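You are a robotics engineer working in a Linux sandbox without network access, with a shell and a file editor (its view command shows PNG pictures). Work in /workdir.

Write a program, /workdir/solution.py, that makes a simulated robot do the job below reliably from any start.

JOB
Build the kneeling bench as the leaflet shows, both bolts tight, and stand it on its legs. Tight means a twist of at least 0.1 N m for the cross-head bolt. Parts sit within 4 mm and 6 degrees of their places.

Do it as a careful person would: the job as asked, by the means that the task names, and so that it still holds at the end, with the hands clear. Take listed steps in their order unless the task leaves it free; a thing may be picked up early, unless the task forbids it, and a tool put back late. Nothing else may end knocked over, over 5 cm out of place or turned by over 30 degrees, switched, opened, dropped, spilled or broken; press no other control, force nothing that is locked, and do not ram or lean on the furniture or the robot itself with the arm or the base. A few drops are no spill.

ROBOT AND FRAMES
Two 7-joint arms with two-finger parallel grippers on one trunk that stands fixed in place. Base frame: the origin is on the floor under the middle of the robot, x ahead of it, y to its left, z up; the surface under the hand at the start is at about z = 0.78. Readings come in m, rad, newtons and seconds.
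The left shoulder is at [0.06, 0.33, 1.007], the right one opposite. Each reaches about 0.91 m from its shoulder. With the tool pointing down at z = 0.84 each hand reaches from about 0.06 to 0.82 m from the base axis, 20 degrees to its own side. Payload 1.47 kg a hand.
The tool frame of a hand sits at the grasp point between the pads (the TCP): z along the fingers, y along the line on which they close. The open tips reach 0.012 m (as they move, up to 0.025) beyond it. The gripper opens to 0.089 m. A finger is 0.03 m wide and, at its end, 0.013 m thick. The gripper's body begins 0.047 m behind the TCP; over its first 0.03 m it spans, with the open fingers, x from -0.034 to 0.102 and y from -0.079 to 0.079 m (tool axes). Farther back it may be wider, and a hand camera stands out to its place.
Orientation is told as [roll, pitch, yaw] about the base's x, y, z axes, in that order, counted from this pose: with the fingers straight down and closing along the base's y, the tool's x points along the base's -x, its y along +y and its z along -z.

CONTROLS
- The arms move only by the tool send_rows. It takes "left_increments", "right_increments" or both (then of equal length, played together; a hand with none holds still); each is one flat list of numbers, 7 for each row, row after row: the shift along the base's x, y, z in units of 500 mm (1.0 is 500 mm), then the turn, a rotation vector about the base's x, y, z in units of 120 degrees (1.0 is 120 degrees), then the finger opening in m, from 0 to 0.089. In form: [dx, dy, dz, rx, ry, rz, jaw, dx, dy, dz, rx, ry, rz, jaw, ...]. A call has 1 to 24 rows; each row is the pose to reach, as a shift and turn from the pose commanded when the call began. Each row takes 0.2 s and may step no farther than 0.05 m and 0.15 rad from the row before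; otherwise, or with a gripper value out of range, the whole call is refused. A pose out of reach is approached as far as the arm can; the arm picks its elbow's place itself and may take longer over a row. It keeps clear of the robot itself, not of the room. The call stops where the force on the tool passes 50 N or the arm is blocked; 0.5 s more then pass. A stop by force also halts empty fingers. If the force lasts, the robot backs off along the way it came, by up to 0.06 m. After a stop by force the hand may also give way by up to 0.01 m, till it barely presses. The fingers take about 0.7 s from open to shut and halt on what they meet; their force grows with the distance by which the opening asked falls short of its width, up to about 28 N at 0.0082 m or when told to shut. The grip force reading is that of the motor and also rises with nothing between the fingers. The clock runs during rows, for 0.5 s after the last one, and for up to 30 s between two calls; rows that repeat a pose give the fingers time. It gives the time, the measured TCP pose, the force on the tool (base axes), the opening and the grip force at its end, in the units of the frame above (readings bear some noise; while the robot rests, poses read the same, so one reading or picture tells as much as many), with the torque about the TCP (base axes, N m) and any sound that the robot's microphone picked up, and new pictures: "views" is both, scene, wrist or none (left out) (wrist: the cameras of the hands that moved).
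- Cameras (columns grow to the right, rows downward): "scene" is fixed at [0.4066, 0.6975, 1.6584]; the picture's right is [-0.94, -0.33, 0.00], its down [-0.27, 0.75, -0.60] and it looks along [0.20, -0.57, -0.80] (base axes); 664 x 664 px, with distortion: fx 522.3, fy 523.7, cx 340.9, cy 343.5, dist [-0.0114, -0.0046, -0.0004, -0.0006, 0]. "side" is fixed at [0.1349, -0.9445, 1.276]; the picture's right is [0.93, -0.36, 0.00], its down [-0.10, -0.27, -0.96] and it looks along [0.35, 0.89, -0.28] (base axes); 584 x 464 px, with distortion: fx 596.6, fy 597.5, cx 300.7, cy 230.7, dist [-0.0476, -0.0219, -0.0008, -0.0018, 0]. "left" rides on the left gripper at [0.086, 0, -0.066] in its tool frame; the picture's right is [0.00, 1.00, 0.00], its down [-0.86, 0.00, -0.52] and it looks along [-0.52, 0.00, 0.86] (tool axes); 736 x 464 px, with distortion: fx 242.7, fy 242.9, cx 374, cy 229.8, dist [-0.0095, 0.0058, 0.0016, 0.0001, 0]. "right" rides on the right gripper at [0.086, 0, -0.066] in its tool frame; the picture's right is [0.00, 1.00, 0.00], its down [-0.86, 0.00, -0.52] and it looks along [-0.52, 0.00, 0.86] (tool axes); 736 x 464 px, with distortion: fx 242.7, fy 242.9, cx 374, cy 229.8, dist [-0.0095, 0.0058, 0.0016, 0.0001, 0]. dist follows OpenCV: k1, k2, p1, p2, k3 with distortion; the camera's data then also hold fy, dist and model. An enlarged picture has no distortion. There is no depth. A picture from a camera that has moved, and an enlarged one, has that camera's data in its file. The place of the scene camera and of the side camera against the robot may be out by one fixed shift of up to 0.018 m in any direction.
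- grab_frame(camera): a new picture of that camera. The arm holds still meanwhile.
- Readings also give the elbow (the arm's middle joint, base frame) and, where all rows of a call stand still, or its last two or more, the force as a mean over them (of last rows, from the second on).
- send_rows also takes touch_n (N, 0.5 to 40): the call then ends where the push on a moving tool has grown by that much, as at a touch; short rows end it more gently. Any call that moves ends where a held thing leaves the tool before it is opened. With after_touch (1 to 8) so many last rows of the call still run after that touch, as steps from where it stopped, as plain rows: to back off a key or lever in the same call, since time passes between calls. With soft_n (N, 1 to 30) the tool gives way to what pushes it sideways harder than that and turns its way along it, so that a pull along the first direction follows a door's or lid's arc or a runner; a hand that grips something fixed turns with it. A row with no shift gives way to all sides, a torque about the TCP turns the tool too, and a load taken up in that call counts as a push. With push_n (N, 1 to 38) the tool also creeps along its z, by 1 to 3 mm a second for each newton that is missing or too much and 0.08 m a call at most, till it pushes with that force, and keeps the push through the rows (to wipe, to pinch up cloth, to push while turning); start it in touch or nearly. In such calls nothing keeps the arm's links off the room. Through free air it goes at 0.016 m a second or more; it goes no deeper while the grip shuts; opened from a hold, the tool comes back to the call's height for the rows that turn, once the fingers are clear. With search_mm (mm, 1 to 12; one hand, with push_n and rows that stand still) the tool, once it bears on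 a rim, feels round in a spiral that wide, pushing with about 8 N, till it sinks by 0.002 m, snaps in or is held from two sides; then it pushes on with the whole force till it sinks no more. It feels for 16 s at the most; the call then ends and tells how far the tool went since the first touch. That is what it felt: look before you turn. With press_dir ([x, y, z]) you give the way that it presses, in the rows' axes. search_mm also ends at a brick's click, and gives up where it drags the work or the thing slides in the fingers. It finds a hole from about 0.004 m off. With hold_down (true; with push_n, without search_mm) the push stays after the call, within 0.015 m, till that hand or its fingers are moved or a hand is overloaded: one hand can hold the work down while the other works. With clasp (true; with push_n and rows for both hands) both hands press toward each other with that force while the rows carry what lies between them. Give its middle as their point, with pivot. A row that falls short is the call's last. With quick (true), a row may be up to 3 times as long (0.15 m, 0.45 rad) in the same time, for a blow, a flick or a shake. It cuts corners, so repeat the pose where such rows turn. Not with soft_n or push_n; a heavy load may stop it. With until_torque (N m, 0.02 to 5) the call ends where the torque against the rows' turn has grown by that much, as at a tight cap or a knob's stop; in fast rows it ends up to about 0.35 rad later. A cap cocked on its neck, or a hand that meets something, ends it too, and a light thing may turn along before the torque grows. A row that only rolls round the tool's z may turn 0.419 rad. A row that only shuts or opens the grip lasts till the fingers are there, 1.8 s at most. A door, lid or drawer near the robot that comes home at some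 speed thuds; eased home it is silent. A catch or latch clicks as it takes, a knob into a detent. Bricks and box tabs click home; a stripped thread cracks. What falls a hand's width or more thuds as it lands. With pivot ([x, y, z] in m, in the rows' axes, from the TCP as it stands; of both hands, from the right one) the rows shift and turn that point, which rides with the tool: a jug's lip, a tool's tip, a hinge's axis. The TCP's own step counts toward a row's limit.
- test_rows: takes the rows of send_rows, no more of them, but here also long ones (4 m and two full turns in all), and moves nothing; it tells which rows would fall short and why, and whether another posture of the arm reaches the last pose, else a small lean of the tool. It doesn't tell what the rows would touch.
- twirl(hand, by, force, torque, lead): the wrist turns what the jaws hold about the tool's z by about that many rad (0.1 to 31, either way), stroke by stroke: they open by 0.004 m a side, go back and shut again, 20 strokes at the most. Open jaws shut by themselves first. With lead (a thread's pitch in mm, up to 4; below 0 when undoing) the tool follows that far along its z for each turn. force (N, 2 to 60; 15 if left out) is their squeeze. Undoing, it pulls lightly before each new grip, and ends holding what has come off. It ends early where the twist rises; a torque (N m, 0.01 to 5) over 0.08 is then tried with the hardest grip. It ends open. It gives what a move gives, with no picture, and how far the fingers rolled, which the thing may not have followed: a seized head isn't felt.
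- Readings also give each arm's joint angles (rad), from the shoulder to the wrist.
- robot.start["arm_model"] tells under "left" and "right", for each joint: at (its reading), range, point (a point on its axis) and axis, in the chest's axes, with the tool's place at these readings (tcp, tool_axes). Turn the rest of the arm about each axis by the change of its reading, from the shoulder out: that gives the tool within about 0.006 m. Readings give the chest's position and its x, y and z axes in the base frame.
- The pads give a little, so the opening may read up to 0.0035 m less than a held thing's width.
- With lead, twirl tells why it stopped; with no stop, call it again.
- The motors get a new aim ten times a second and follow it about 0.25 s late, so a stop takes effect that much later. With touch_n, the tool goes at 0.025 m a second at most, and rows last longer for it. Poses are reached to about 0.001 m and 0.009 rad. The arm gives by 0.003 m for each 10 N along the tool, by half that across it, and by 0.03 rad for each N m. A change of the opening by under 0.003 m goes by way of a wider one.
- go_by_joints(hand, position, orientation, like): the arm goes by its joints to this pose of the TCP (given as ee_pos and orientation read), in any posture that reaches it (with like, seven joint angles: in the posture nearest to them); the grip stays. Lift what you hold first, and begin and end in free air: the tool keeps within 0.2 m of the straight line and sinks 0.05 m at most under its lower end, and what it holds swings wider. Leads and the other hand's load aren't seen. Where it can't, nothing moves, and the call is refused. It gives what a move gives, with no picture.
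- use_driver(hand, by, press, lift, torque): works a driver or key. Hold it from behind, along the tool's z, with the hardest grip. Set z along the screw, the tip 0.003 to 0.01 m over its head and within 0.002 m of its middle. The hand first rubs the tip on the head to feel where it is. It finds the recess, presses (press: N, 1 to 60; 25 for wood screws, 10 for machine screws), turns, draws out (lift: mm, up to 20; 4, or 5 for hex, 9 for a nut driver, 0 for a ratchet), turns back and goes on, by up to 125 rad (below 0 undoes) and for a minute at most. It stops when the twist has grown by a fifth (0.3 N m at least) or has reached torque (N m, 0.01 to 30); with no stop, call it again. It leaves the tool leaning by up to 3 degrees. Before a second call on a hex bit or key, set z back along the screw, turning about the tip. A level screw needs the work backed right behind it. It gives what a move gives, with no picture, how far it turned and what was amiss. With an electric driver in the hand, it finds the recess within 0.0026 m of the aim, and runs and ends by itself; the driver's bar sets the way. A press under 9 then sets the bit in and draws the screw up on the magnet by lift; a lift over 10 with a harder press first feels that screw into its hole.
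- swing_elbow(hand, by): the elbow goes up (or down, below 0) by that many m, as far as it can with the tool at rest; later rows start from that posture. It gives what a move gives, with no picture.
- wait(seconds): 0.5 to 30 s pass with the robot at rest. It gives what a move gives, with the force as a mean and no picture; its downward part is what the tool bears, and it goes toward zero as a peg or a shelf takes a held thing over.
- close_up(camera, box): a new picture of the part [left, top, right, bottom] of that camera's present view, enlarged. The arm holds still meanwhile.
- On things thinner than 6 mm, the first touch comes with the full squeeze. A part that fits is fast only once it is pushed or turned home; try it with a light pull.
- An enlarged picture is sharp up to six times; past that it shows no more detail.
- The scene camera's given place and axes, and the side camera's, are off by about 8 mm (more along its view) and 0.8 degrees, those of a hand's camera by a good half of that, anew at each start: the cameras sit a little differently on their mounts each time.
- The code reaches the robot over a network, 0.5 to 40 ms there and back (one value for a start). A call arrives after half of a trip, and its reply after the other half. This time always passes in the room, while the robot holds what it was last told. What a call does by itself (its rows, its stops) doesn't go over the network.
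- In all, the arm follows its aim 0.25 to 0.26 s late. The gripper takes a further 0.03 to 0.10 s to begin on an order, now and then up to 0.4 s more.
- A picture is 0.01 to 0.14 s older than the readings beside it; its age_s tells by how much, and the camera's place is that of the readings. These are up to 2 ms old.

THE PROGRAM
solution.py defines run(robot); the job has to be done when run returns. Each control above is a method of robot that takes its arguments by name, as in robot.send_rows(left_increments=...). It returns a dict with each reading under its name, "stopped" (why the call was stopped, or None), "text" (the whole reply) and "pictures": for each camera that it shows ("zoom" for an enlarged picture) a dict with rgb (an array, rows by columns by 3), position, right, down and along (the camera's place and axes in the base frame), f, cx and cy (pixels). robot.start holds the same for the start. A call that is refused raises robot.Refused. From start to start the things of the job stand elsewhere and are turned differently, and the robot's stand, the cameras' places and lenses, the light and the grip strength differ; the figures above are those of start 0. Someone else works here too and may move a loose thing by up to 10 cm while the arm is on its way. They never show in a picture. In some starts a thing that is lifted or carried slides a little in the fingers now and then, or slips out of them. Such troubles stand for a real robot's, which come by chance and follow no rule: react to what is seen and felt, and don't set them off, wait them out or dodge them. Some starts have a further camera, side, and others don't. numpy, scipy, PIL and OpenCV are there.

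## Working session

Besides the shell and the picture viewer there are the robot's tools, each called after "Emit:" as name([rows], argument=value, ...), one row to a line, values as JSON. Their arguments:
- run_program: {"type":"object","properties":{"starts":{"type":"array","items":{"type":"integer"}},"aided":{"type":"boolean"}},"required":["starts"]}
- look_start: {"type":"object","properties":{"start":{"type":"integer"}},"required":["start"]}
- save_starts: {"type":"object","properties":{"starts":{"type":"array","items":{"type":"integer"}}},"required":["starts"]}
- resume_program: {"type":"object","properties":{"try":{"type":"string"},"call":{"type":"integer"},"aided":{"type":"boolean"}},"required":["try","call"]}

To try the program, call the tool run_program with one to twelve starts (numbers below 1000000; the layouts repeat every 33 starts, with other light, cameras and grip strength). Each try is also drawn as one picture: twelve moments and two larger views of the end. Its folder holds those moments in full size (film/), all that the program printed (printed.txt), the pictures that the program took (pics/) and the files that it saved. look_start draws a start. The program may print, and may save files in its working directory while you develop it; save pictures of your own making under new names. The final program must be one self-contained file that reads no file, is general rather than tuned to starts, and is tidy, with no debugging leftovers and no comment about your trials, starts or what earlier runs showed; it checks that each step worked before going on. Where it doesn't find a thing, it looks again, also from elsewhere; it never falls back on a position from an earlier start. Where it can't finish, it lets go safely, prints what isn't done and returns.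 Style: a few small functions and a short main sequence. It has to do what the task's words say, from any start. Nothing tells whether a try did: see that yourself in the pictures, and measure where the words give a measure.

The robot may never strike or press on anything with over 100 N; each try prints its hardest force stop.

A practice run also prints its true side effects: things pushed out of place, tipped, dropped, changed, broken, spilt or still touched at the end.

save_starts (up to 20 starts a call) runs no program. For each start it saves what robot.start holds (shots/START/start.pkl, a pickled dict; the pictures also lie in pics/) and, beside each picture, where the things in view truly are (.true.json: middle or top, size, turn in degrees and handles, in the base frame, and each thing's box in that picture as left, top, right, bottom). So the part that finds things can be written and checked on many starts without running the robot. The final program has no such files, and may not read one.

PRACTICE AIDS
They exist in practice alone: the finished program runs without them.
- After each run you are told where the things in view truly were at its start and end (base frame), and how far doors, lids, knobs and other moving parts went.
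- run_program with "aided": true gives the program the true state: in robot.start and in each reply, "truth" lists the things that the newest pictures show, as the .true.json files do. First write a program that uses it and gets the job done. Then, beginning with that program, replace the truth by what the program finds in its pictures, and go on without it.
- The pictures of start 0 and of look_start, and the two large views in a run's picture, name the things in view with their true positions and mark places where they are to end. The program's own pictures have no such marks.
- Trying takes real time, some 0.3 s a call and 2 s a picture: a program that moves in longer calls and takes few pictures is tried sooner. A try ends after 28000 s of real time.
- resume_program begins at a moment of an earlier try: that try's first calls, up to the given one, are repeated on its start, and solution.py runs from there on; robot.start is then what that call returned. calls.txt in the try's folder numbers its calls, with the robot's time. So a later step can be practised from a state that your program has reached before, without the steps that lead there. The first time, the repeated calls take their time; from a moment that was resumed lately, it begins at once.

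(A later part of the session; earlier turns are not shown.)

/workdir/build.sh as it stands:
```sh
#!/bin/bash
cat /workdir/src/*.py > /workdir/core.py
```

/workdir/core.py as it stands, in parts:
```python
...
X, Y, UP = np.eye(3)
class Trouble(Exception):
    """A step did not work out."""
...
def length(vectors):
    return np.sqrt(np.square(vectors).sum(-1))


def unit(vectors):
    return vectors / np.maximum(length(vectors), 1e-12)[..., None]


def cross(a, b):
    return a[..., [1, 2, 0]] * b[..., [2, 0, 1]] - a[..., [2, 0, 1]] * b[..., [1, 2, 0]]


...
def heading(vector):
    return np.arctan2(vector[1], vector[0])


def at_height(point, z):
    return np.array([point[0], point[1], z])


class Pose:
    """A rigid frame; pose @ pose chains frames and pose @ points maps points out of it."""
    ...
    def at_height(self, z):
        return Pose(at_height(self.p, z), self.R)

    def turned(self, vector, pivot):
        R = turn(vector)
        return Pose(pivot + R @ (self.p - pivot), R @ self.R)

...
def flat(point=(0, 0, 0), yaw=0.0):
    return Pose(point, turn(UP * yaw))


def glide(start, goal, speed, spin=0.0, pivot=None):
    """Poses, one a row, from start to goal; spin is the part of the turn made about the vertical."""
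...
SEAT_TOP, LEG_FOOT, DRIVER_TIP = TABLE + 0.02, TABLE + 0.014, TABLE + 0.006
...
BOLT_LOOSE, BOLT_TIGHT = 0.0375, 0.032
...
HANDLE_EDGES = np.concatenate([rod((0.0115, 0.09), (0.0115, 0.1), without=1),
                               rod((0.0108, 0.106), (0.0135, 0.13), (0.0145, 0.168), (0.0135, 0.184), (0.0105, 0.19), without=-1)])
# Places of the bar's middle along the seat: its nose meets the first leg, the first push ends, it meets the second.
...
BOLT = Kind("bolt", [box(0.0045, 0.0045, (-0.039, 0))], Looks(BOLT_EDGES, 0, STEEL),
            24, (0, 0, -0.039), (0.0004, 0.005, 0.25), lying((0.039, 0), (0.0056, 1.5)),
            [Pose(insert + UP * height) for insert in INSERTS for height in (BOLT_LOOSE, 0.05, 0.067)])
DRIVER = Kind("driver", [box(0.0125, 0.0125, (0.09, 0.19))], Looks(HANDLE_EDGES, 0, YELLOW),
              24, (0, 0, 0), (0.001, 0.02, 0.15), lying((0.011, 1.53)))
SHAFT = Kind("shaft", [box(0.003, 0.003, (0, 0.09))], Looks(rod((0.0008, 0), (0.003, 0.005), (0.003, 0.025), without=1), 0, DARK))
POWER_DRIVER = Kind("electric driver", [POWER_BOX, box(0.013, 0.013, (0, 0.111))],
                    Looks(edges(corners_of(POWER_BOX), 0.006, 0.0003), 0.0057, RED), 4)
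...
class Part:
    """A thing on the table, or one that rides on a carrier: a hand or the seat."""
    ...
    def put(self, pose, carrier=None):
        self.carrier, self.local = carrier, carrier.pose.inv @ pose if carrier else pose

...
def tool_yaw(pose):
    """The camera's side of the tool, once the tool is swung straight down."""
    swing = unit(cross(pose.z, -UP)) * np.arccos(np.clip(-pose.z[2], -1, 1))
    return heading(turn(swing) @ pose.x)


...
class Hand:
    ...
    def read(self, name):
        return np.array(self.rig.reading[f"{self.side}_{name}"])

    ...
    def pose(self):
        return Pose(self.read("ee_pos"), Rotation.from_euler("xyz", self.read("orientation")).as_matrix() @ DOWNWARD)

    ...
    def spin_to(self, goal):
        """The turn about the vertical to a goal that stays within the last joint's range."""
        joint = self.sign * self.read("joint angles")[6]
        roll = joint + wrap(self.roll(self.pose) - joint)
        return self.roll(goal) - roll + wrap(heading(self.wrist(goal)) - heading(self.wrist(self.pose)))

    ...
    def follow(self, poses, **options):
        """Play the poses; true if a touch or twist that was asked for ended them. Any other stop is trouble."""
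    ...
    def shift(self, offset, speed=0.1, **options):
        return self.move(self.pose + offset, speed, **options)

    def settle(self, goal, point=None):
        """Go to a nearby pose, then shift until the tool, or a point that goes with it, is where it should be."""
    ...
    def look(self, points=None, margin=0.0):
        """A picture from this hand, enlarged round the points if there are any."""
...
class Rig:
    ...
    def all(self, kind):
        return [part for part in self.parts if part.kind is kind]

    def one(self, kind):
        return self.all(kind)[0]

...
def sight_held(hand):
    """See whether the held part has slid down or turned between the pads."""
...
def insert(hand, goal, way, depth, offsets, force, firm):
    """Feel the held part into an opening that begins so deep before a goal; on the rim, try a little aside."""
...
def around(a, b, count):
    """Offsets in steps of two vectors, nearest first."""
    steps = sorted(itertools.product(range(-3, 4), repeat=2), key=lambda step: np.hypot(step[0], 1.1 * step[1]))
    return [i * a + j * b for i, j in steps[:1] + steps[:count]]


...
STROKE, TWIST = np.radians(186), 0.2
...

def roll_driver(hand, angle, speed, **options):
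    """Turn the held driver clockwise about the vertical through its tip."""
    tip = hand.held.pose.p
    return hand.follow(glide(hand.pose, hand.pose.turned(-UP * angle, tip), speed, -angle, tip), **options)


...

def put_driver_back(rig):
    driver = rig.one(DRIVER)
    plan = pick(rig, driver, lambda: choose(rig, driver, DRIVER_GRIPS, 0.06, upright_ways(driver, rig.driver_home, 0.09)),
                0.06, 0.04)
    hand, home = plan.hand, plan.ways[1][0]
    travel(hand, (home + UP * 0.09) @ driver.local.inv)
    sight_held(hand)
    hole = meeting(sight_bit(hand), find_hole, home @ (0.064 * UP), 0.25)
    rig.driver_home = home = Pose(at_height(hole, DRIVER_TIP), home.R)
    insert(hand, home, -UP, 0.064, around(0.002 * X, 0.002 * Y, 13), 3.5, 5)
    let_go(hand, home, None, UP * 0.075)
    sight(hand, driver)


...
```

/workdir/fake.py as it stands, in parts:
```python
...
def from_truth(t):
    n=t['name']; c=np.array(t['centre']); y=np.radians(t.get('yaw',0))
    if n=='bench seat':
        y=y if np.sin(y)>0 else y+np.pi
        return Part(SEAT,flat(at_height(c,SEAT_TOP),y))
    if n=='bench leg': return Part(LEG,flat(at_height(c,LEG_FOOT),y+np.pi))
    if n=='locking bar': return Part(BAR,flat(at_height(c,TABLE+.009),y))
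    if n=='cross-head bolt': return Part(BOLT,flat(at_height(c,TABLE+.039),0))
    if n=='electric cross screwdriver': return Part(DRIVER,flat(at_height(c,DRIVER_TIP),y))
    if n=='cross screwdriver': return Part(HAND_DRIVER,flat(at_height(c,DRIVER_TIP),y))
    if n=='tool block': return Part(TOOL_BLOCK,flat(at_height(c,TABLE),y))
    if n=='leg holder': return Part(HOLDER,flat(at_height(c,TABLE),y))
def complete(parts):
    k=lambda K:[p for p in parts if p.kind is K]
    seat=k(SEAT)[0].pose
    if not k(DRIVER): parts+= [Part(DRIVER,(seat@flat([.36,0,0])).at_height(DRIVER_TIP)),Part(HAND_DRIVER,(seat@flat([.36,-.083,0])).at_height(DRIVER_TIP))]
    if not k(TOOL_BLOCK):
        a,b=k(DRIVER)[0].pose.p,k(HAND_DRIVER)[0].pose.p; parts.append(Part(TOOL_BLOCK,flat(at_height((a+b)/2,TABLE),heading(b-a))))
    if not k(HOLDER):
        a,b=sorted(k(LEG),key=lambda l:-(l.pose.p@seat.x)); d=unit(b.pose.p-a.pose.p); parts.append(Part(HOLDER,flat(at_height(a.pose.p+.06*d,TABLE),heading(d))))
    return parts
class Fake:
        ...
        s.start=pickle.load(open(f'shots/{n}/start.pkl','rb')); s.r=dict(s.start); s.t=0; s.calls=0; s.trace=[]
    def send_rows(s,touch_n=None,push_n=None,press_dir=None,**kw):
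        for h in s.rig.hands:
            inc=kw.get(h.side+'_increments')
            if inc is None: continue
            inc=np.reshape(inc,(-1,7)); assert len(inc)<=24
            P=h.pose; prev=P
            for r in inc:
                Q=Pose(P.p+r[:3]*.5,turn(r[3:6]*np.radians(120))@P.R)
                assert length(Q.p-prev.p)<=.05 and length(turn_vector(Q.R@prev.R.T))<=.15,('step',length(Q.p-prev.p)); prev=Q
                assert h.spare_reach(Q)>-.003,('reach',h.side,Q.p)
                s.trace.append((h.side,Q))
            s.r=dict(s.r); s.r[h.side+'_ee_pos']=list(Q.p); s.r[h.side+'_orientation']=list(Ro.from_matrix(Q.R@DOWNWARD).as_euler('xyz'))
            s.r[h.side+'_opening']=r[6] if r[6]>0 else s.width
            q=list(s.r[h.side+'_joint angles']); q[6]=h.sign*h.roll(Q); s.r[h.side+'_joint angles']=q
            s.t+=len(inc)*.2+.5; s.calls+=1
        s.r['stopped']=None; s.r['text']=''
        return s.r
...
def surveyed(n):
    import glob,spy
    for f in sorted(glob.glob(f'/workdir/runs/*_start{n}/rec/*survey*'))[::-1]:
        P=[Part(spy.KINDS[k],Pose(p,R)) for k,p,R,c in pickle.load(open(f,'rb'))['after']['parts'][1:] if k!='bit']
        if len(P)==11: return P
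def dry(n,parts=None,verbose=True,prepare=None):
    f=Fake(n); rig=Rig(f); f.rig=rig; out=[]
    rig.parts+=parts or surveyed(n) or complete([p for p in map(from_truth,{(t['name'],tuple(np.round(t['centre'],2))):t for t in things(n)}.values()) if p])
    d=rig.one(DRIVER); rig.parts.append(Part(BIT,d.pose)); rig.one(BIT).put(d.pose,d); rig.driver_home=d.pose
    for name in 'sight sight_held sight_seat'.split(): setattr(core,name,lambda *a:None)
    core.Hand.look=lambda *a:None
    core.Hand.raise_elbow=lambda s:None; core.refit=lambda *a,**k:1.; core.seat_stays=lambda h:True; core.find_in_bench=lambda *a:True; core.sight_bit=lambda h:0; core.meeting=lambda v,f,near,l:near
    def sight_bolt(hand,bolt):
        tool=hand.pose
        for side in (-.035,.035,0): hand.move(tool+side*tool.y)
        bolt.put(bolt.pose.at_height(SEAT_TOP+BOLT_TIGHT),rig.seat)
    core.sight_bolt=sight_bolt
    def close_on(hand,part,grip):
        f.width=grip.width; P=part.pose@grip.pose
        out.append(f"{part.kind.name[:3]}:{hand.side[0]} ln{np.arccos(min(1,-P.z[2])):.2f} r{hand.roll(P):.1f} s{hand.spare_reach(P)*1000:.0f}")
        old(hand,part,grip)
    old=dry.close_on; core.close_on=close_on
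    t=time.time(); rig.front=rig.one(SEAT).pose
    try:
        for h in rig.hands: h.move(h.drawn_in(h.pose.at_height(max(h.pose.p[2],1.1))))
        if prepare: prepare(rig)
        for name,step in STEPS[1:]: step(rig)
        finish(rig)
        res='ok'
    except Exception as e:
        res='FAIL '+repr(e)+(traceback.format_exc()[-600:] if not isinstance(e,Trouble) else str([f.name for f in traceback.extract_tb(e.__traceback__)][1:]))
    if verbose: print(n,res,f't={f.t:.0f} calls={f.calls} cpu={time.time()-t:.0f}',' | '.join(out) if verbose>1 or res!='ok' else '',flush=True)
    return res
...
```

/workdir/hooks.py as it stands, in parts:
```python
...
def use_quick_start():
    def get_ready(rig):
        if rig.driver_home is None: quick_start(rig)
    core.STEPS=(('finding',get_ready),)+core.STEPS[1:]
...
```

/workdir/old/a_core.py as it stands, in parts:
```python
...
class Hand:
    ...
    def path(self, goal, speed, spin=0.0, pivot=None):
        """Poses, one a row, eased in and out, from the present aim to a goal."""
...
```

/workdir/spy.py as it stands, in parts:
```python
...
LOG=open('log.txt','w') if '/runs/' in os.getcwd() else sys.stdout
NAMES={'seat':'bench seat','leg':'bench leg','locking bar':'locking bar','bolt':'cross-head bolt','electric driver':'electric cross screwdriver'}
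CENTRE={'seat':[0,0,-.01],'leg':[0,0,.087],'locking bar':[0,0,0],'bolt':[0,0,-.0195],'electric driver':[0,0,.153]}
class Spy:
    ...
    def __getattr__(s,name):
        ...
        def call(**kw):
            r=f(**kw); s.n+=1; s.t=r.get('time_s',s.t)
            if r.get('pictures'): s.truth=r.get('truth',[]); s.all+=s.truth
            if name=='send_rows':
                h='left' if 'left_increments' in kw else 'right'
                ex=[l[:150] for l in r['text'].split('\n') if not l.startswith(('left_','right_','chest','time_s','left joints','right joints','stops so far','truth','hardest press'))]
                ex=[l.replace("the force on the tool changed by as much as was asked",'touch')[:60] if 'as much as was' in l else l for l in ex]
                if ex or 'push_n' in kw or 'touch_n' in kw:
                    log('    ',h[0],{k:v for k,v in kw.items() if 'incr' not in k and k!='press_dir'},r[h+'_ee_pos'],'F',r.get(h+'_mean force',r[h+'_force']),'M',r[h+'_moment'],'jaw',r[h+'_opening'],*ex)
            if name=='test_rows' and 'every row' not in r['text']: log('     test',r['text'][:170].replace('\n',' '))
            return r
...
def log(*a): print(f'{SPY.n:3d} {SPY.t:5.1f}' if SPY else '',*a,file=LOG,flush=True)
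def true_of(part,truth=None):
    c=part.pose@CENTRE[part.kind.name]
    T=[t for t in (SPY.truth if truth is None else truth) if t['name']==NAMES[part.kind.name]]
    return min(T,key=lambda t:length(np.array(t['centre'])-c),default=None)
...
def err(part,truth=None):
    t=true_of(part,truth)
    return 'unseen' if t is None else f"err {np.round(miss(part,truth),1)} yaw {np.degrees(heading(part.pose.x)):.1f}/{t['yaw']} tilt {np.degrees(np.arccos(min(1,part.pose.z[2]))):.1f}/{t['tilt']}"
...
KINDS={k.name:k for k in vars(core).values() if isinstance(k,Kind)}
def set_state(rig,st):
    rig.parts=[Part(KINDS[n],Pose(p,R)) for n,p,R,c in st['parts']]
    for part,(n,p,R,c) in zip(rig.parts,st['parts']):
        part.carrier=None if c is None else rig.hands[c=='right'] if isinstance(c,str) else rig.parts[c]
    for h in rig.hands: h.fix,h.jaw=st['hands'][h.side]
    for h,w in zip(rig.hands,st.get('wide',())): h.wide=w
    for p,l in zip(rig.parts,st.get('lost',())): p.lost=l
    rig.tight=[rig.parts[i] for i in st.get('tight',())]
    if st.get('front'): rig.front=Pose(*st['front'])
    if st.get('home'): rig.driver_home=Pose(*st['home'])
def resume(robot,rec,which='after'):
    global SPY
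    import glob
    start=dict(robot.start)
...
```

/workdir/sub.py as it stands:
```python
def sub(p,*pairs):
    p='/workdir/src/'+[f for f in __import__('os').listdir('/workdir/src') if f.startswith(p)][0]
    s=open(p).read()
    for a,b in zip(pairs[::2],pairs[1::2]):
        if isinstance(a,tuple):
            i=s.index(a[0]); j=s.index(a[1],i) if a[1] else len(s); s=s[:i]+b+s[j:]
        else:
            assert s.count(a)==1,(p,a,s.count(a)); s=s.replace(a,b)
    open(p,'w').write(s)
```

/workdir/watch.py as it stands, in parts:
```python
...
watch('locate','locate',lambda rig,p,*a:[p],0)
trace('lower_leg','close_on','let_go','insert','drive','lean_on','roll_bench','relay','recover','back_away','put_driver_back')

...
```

View /workdir/pics/m.png

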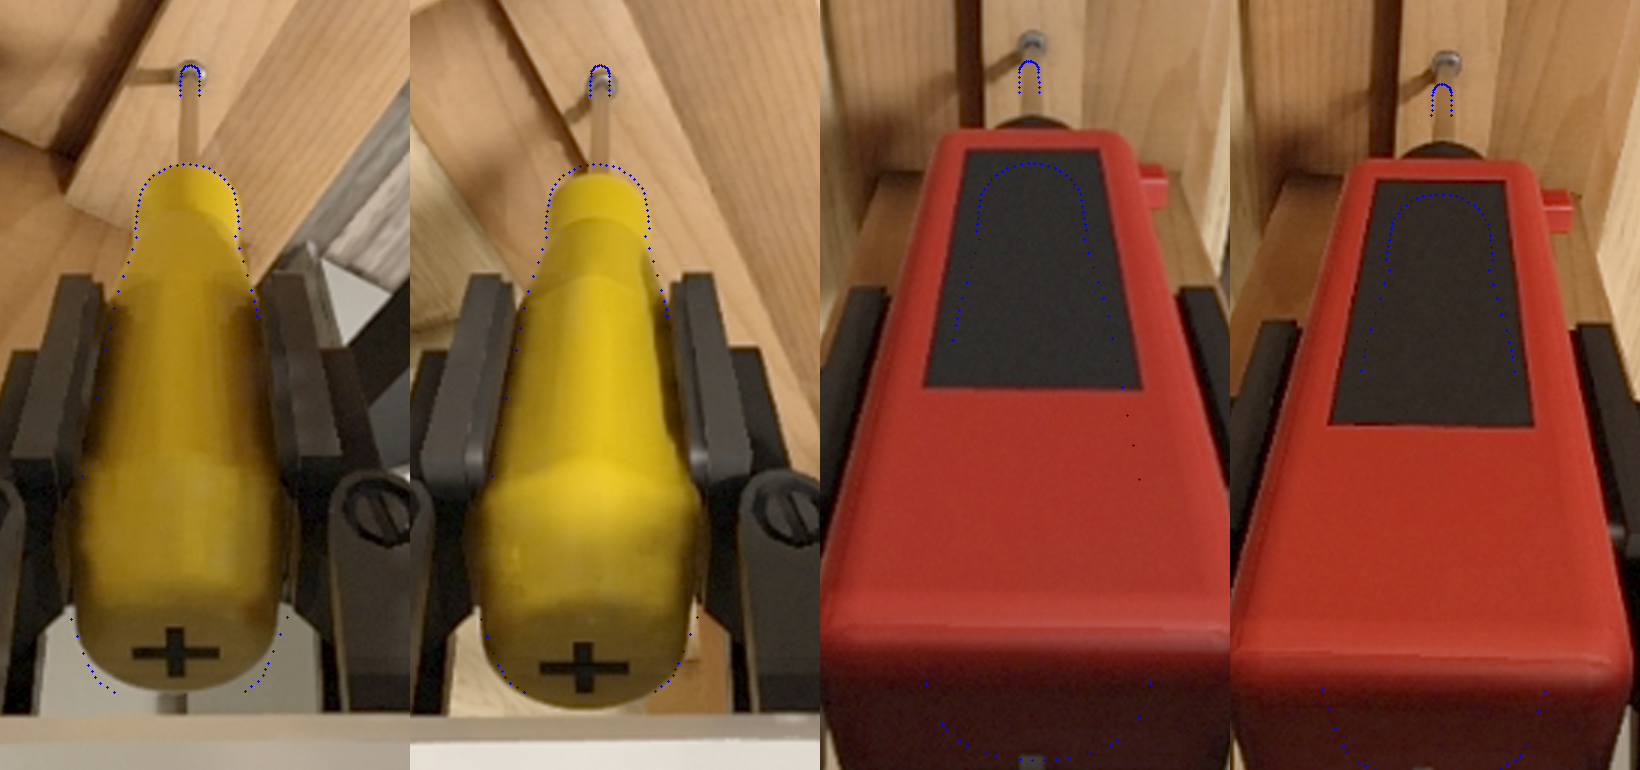

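```bash
cd /workdir && python - <<'E'
from sub import sub
sub('b','(0.0145, 0.168), (0.0135, 0.184), (0.0105, 0.19), without=-1)])','(0.0145, 0.168), (0.013, 0.183), (0.009, 0.189), without=-1)])')
def ed(f,*pairs):
    s=open(f).read()
    for a,b in zip(pairs[::2],pairs[1::2]):
        assert a in s,(f,a); s=s.replace(a,b)
    open(f,'w').write(s)
ed('spy.py',"'electric driver':'electric cross screwdriver'}","'electric driver':'electric cross screwdriver','driver':'cross screwdriver'}",
"'electric driver':[0,0,.153]}","'electric driver':[0,0,.153],'driver':[0,0,.095]}",
"def set_state(rig,st):\n","KINDS['hand driver']=DRIVER; KINDS['bit']=SHAFT\ndef set_state(rig,st):\n",
"    if st.get('home'): rig.driver_home=Pose(*st['home'])\n","""    if st.get('home'): rig.driver_home=Pose(*st['home'])
    if any(n=='bit' for n,*_ in st['parts']):
        d=rig.one(DRIVER); rig.one(SHAFT).put(d.pose,d); rig.driver_home=d.pose
""","or 'push_n' in kw or","or 'push_n' in kw or 'until_torque' in kw or")
ed('watch.py',"'lean_on',","'screw','draw_tight',")
ed('fake.py',"Part(DRIVER,flat(at_height(c,DRIVER_TIP),y))","Part(POWER_DRIVER,flat(at_height(c,DRIVER_TIP),y))",
"if not k(DRIVER): parts+= [Part(DRIVER,","if not k(POWER_DRIVER): parts+= [Part(POWER_DRIVER,","k(DRIVER)[0].pose.p,k(HAND_DRIVER)","k(POWER_DRIVER)[0].pose.p,k(DRIVER)","HAND_DRIVER","DRIVER","BIT","SHAFT",
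"if k!='bit']","if k not in('bit','shaft')]","touch_n=None,push_n=None,","touch_n=None,until_torque=None,push_n=None,")
E
./build.sh; sed -n 70,120p fake.py
```

```text
    old=dry.close_on; core.close_on=close_on
    t=time.time(); rig.front=rig.one(SEAT).pose
    try:
        for h in rig.hands: h.move(h.drawn_in(h.pose.at_height(max(h.pose.p[2],1.1))))
        if prepare: prepare(rig)
        for name,step in STEPS[1:]: step(rig)
        finish(rig)
        res='ok'
    except Exception as e:
        res='FAIL '+repr(e)+(traceback.format_exc()[-600:] if not isinstance(e,Trouble) else str([f.name for f in traceback.extract_tb(e.__traceback__)][1:]))
    if verbose: print(n,res,f't={f.t:.0f} calls={f.calls} cpu={time.time()-t:.0f}',' | '.join(out) if verbose>1 or res!='ok' else '',flush=True)
    return res
dry.close_on=core.close_on
if __name__=='__main__':
    for n in map(int,sys.argv[1:]): dry(n)
```

```bash
cd /workdir && python - <<'E'
from sub import sub
sub('g',('def roll_driver','def put_driver_back'),
'''def aim_driver(hand, pose):
    """Bring the held driver to a nearby pose, rolling it about its tip the way that the wrist allows."""
    goal = pose @ hand.held.local.inv
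    hand.follow(glide(hand.pose, goal, 0.25, hand.spin_to(goal), hand.held.pose.p))
    hand.settle(goal, pose.p)


def turn_driver(hand, angle, speed, **options):
    """Press the held driver down and turn it clockwise about its tip."""
    tip = hand.held.pose.p
    poses = glide(hand.pose, hand.pose.turned(-UP * angle, tip), speed, -angle, tip)
    return hand.follow(poses, push_n=12, press_dir=list(-UP), **options)


def draw_tight(hand):
    """Turn on in small steps until the twist is reached, then ease back so that the tip comes free; true if it was."""
    twist = lambda: (hand.read("moment") + cross(hand.pose.p - hand.held.pose.p, hand.read("force")))[2]
    for _ in range(10):
        if twist() < TWIST:
            turn_driver(hand, 0.07, 0.03)
    tight = twist() >= TWIST
    for _ in range(6):
        if twist() > 0.05:
            turn_driver(hand, -0.04, 0.03)
    return tight


def screw(hand, head):
    """Half turns with the driver from a pose on a bolt's head, for as long as the bolt sinks; true once it is tight."""
    driver, heights, tight = hand.held, [head.p[2] - 0.002], False
    while not tight and (len(heights) < 6 or (heights[-5] - heights[-1] > 0.0008 and len(heights) < 20)):
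        aim_driver(hand, head.at_height(driver.pose.p[2]))
        if not hand.shift(UP * (heights[-1] - 0.006 - driver.pose.p[2]), 0.025, touch_n=3):
            break
        heights.append(driver.pose.p[2])
        tight = turn_driver(hand, STROKE, 0.25, until_torque=0.12) and draw_tight(hand)
        hand.shift(UP * 0.009, 0.04)
    hand.shift(UP * (head.p[2] + 0.03 - driver.pose.p[2]), 0.05)
    return tight


def drive(hand, bolt):
    """Drive a bolt until the twist is felt and its head is seen to bear on the bar."""
    yaw = heading(hand.held.pose.x)
    sight_bolt(hand, bolt)
    for offset in around(0.002 * unit(at_height(hand.pose.x, 0)), 0.0018 * hand.pose.y, 5):
        tight = screw(hand, flat(bolt.pose.p + offset, yaw))
        sight_held(hand)
        sight_bolt(hand, bolt)
        if tight and bolt.local.p[2] < BOLT_TIGHT + 0.0022:
            return
    raise Trouble("a bolt does not draw tight")


''')
s=open('fake.py').read()
s=s.replace("    core.sight_bolt=sight_bolt\n","""    core.sight_bolt=sight_bolt
    def screw(hand,head):
        aim_driver(hand,head); turn_driver(hand,STROKE,.25); aim_driver(hand,head); turn_driver(hand,STROKE/2,.25); hand.shift(UP*.03); return True
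    core.screw=screw
""")
open('fake.py','w').write(s)
E
./build.sh; export OMP_NUM_THREADS=1; (python -c "
from fake import *
for n in (19,3,14): dry(n,verbose=2)" & python -c "
from fake import *
for n in (17,4,7): dry(n,verbose=2)"; wait) 2>&1 | cut -c1-420
```

```text
19 ok t=443 calls=225 cpu=14 leg:r ln0.45 r-0.9 s141 | leg:r ln0.00 r-0.6 s96 | loc:r ln0.00 r-1.1 s73 | loc:r ln0.18 r1.4 s159 | loc:r ln0.05 r0.9 s146 | loc:r ln0.00 r0.8 s170 | bol:r ln0.00 r0.4 s55 | bol:r ln0.00 r0.6 s85 | dri:r ln0.75 r0.9 s51 | sea:r ln0.00 r0.7 s192 | sea:r ln0.10 r0.8 s247
17 ok t=482 calls=241 cpu=15 leg:r ln0.45 r-0.8 s237 | leg:r ln0.00 r2.5 s185 | loc:l ln0.20 r0.6 s245 | loc:r ln0.18 r1.3 s55 | loc:r ln0.05 r1.3 s73 | loc:l ln0.00 r-0.4 s159 | bol:r ln0.00 r-0.4 s97 | bol:r ln0.00 r-0.8 s186 | dri:r ln0.00 r-0.8 s80 | sea:l ln0.00 r-0.4 s144 | sea:l ln0.10 r-0.5 s107
4 ok t=450 calls=227 cpu=11 leg:l ln0.45 r0.2 s136 | leg:l ln0.15 r0.3 s46 | loc:l ln0.00 r0.0 s57 | loc:r ln0.18 r1.4 s144 | loc:r ln0.05 r0.9 s160 | loc:r ln0.00 r0.8 s135 | bol:r ln0.15 r-0.5 s52 | bol:l ln0.00 r-1.5 s56 | dri:l ln0.00 r-0.3 s93 | sea:l ln0.00 r-1.1 s195 | sea:l ln0.10 r-1.2 s135
3 ok t=476 calls=239 cpu=13 leg:l ln0.45 r0.3 s245 | leg:l ln0.00 r0.3 s131 | loc:l ln0.00 r0.1 s245 | loc:r ln0.18 r1.5 s219 | loc:r ln0.05 r0.9 s226 | loc:l ln0.00 r-0.8 s235 | bol:l ln0.00 r-0.1 s55 | bol:l ln0.15 r0.2 s54 | dri:l ln0.00 r-0.6 s225 | sea:r ln0.00 r0.8 s238 | sea:r ln0.10 r0.9 s185
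7 ok t=469 calls=237 cpu=13 leg:l ln0.45 r-0.2 s191 | leg:l ln0.00 r-0.0 s79 | loc:l ln0.20 r-0.1 s164 | loc:r ln0.18 r2.0 s250 | loc:r ln0.05 r0.8 s194 | loc:r ln0.00 r0.8 s168 | bol:l ln0.00 r0.3 s106 | bol:l ln0.30 r0.1 s36 | dri:l ln0.00 r-0.0 s102 | sea:r ln0.00 r0.7 s145 | sea:r ln0.10 r0.8 s97
14 ok t=480 calls=242 cpu=16 leg:r ln0.45 r-0.7 s141 | leg:r ln0.00 r-0.5 s74 | loc:l ln0.20 r0.2 s223 | loc:r ln0.18 r1.4 s174 | loc:r ln0.05 r1.0 s163 | loc:l ln0.00 r-0.7 s236 | bol:l ln0.00 r0.6 s218 | bol:l ln0.45 r-1.6 s245 | dri:l ln0.00 r-0.3 s189 | sea:l ln0.00 r-0.7 s225 | sea:l ln0.10 r-0.8 s175
```

```bash
cd /workdir && cat >> hooks.py <<'E'
def with_strokes():
    old=core.turn_driver
    def turn_(h,angle,speed,**k):
        r=old(h,angle,speed,**k); rd=h.rig.reading; M,F=h.read('moment'),h.read('force')
        h.look(); b=min(h.rig.all(BOLT),key=lambda b:length(b.pose.p-h.held.pose.p)); t=true_of(b) or {}
        log('STROKE',round(angle,2),r,f'yaw {np.degrees(tool_yaw(h.pose)):.0f}','tip',((h.held.pose.p-b.pose.p)*1000).round(1),'M',M,'F',F,'bolt',t.get('centre'),t.get('yaw'),t.get('tilt'),'drv',err(h.held),'jaw',h.opening)
        return r
    core.turn_driver=turn_
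E
cat > solution.py <<'E'
import sys; sys.path.insert(0,'/workdir')
import hooks
hooks.use_quick_start(); hooks.with_strokes()
from spy import run
E
```

```text
(no output)
```

Emit:
run_program(starts=[3,85,73], aided=true)

```text
start 3: the program ran to its end; ended at 439 s after 350 calls; force stops 0; side effects: none; picture: runs/042_start3/film.png
truly, at the start (base frame, m): bench seat middle [0.392, 0.019, 0.79], turned 92.0 degrees; bench leg middle [0.587, 0.192, 0.881], turned -93.0 degrees; bench leg middle [0.584, 0.122, 0.881], turned 87.0 degrees; locking bar middle [0.615, 0.284, 0.789], turned -2.0 degrees; cross-head bolt middle [0.72, 0.086, 0.799], turned 125.0 degrees; cross-head bolt middle [0.722, 0.387, 0.799], turned 30.0 degrees; electric cross screwdriver middle [0.432, 0.449, 0.939], turned -20.0 degrees; way bar (green end pushed in: it drives in; red: o middle [0.43, 0.445, 0.888], slid to 0.005 (shut -0.005, open 0.005); cross screwdriver middle [0.51, 0.421, 0.881], turned -20.0 degrees; electric cross screwdriver shaft middle [0.432, 0.45, 0.835], turned to 0.0 degrees (shut 0.0, open 360.0); tool block middle [0.472, 0.435, 0.815], turned -20.0 degrees
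truly, at the end (base frame, m): bench seat middle [0.389, 0.018, 0.79], turned 92.0 degrees; bench leg middle [0.383, 0.178, 0.875], turned -88.0 degrees; bench leg middle [0.395, -0.141, 0.875], turned -88.0 degrees; locking bar middle [0.388, 0.018, 0.819], turned 92.0 degrees; cross-head bolt middle [0.392, -0.067, 0.818], turned 138.0 degrees; cross-head bolt middle [0.386, 0.103, 0.818], turned 35.0 degrees; electric cross screwdriver middle [0.432, 0.449, 0.939], turned -20.0 degrees; cross screwdriver middle [0.51, 0.421, 0.881], turned -20.0 degrees; way bar (green end pushed in: it drives in; red: o middle [0.43, 0.445, 0.888], slid to 0.005 (shut -0.005, open 0.005); electric cross screwdriver shaft middle [0.432, 0.45, 0.835], turned to 0.0 degrees (shut 0.0, open 360.0); tool block middle [0.472, 0.435, 0.815], turned -20.0 degrees; leg holder middle [0.584, 0.132, 0.795], turned -93.0 degrees; left prop table drawer middle [0.672, 0.288, 0.663], slid to 0.0 (shut 0.0, open 0.705)
truly, parts that move: way bar (green end pushed in: it drives in; red: o slides from -5 (shut) to 5 (open) mm: 5 at the start, 5 to 5 on the way, 5 at the end; electric cross screwdriver shaft turns from 0 (shut) to 360 (open) degrees: 0 at the start, 0 to 0 on the way, 0 at the end; left prop table drawer slides from 0 (shut) to 705 (open) mm: 0 at the start, 0 to 0 on the way, 0 at the end; right prop table drawer slides from 0 (shut) to 705 (open) mm: 0 at the start, 0 to 0 on the way, 0 at the end
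Trouble with tightening the bolts: the driver does not stay in its place
Trouble with tightening the bolts: the driver does not stay in its place
Trouble with tightening the bolts: the driver does not stay in its place
Trouble with tightening the bolts: the driver does not stay in its place
FAIL Abort() ['print_']
sim 439 real 707

start 85: the program ran to its end; ended at 594 s after 474 calls; force stops 0; side effects: kb tools pz is still touched; picture: runs/042_start85/film.png
truly, at the start (base frame, m): bench seat middle [0.461, -0.333, 0.79], turned -138.0 degrees; bench leg middle [0.702, -0.371, 0.881], turned -134.0 degrees; bench leg middle [0.653, -0.421, 0.881], turned 46.0 degrees; locking bar middle [0.776, -0.216, 0.789], turned -42.0 degrees; cross-head bolt middle [0.719, -0.24, 0.799], turned 141.0 degrees; cross-head bolt middle [0.692, -0.261, 0.799], turned 35.0 degrees; leg holder middle [0.66, -0.414, 0.795], turned -134.0 degrees; flaxseed eye pillow middle [0.319, -0.778, 0.792]; rolled green yoga mat middle [0.663, -0.787, 0.841]
truly, at the end (base frame, m): bench seat middle [0.441, -0.315, 0.79], turned -143.0 degrees; bench leg middle [0.313, -0.412, 0.875], turned -143.0 degrees; bench leg middle [0.568, -0.218, 0.875], turned -143.0 degrees; locking bar middle [0.44, -0.315, 0.819], turned 37.0 degrees; cross-head bolt middle [0.373, -0.367, 0.818], turned -80.0 degrees; cross-head bolt middle [0.509, -0.264, 0.818], turned -62.0 degrees; cross screwdriver middle [0.394, -0.387, 0.895], turned 176.0 degrees; leg holder middle [0.66, -0.414, 0.795], turned -134.0 degrees; flaxseed eye pillow middle [0.319, -0.778, 0.792]
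truly, parts that move: way bar (green end pushed in: it drives in; red: o slides from -5 (shut) to 5 (open) mm: 5 at the start, 5 to 5 on the way, 5 at the end; electric cross screwdriver shaft turns from 0 (shut) to 360 (open) degrees: 0 at the start, 0 to 0 on the way, 0 at the end; left prop table drawer slides from 0 (shut) to 705 (open) mm: 0 at the start, 0 to 0 on the way, 0 at the end
#44 bit driver moved 9.3 err [-0.5  2.8  1.5] yaw 90.3/-24.0 tilt 0.9/1 q [0.0] max 0.0
#45 bolt bolt moved 51.0 err [  1.4  -7.8 -50.4] yaw 41.7/61.0 tilt 0.0/0 q [] max 0
#45 bolt driver moved 9.3 err [-0.5  2.8  1.5] yaw 90.3/-24.0 tilt 0.9/1 q [] max 0
#46 held driver moved 2.0 err [-0.4  8.9 -1.2] yaw 90.4/-28.0 tilt 0.2/6 q [0.44, 0.46] max 0.57
#47 bit driver moved 8.3 err [-0.7  8.6 -1.4] yaw 90.4/-28.0 tilt 0.4/7 q [0.0] max 0.0
#48 bolt bolt moved 20.7 err [ 11.5 -20.5 -70.7] yaw 41.7/-78.0 tilt 0.0/0 q [] max 0
#48 bolt driver moved 8.3 err [-0.7  8.6 -1.4] yaw 90.4/-28.0 tilt 0.4/7 q [] max 0
#49 held driver moved 1.0 err [ 2.9 -6.3 -1.5] yaw -63.8/176.0 tilt 1.4/4 q [0.46, 0.46] max 0.52
#50 bit driver moved 10.3 err [ 2.9 -5.8 -1.3] yaw -63.7/176.0 tilt 1.8/5 q [0.0] max 0.0
#51 bolt bolt moved 0.0 err [ 22.5 -30.5 -70.7] yaw 41.7/-80.0 tilt 0.0/0 q [] max 0
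#51 bolt driver moved 10.3 err [ 2.9 -5.8 -1.3] yaw -63.7/176.0 tilt 1.8/5 q [] max 0
Trouble with tightening the bolts: the place for the driver's tip is not to be seen
Trouble with tightening the bolts: no hand can get at the driver
Trouble with tightening the bolts: no hand can get at the driver
Trouble with tightening the bolts: no hand can get at the driver
FAIL Abort() ['print_']
sim 594 real 1160

start 73: the program ran to its end; ended at 1060 s after 704 calls; force stops 0; side effects: none; picture: runs/042_start73/film.png
truly, at the start (base frame, m): bench seat middle [0.449, 0.094, 0.79], turned -91.0 degrees; bench leg middle [0.682, 0.287, 0.881], turned -101.0 degrees; bench leg middle [0.668, 0.218, 0.881], turned 79.0 degrees; locking bar middle [0.71, 0.379, 0.789], turned -2.0 degrees; cross-head bolt middle [0.592, 0.025, 0.799], turned -154.0 degrees; cross-head bolt middle [0.78, 0.09, 0.799], turned 158.0 degrees; electric cross screwdriver middle [0.546, 0.469, 0.939], turned 15.0 degrees; way bar (green end pushed in: it drives in; red: o middle [0.547, 0.464, 0.888], slid to 0.005 (shut -0.005, open 0.005); electric cross screwdriver shaft middle [0.546, 0.47, 0.835], turned to 0.0 degrees (shut 0.0, open 360.0); cross screwdriver middle [0.627, 0.491, 0.881], turned 15.0 degrees; leg holder middle [0.67, 0.228, 0.795], turned -101.0 degrees; tool block middle [0.587, 0.481, 0.815], turned 15.0 degrees; flaxseed eye pillow middle [0.676, -0.325, 0.792]
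truly, at the end (base frame, m): bench seat middle [0.447, 0.094, 0.941], turned -91.0 degrees; bench leg middle [0.438, 0.255, 0.857], turned -91.0 degrees; bench leg middle [0.433, -0.066, 0.857], turned -91.0 degrees; locking bar middle [0.443, 0.094, 0.913], turned 89.0 degrees; electric cross screwdriver middle [0.546, 0.469, 0.939], turned 15.0 degrees; way bar (green end pushed in: it drives in; red: o middle [0.547, 0.464, 0.888], slid to 0.005 (shut -0.005, open 0.005); electric cross screwdriver shaft middle [0.546, 0.47, 0.835], turned to 0.1 degrees (shut 0.0, open 360.0); cross screwdriver middle [0.627, 0.49, 0.881], turned 14.0 degrees; tool block middle [0.587, 0.481, 0.815], turned 15.0 degrees
truly, parts that move: way bar (green end pushed in: it drives in; red: o slides from -5 (shut) to 5 (open) mm: 5 at the start, 5 to 5 on the way, 5 at the end; electric cross screwdriver shaft turns from 0 (shut) to 360 (open) degrees: 0 at the start, 0 to 0.1 on the way, 0.1 at the end; right prop table drawer slides from 0 (shut) to 705 (open) mm: 0 at the start, 0 to 0 on the way, 0 at the end
#4 held leg moved 0.0 err [-2.2  0.1 -2.8] yaw 89.4/-91.0 tilt 0.1/0 q [0.61, 0.65] max 0.69
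Trouble with tightening the bolts: the driver does not stay in its place
Trouble with tightening the bolts: the driver does not stay in its place
#58 held driver moved 2.8 err [1.7 1.  3.2] yaw 22.3/15.0 tilt 0.2/1 q [0.46, 0.47] max 0.49
The bench is built, its bolts are tight and it stands on its legs.
sim 1060 real 2002
```

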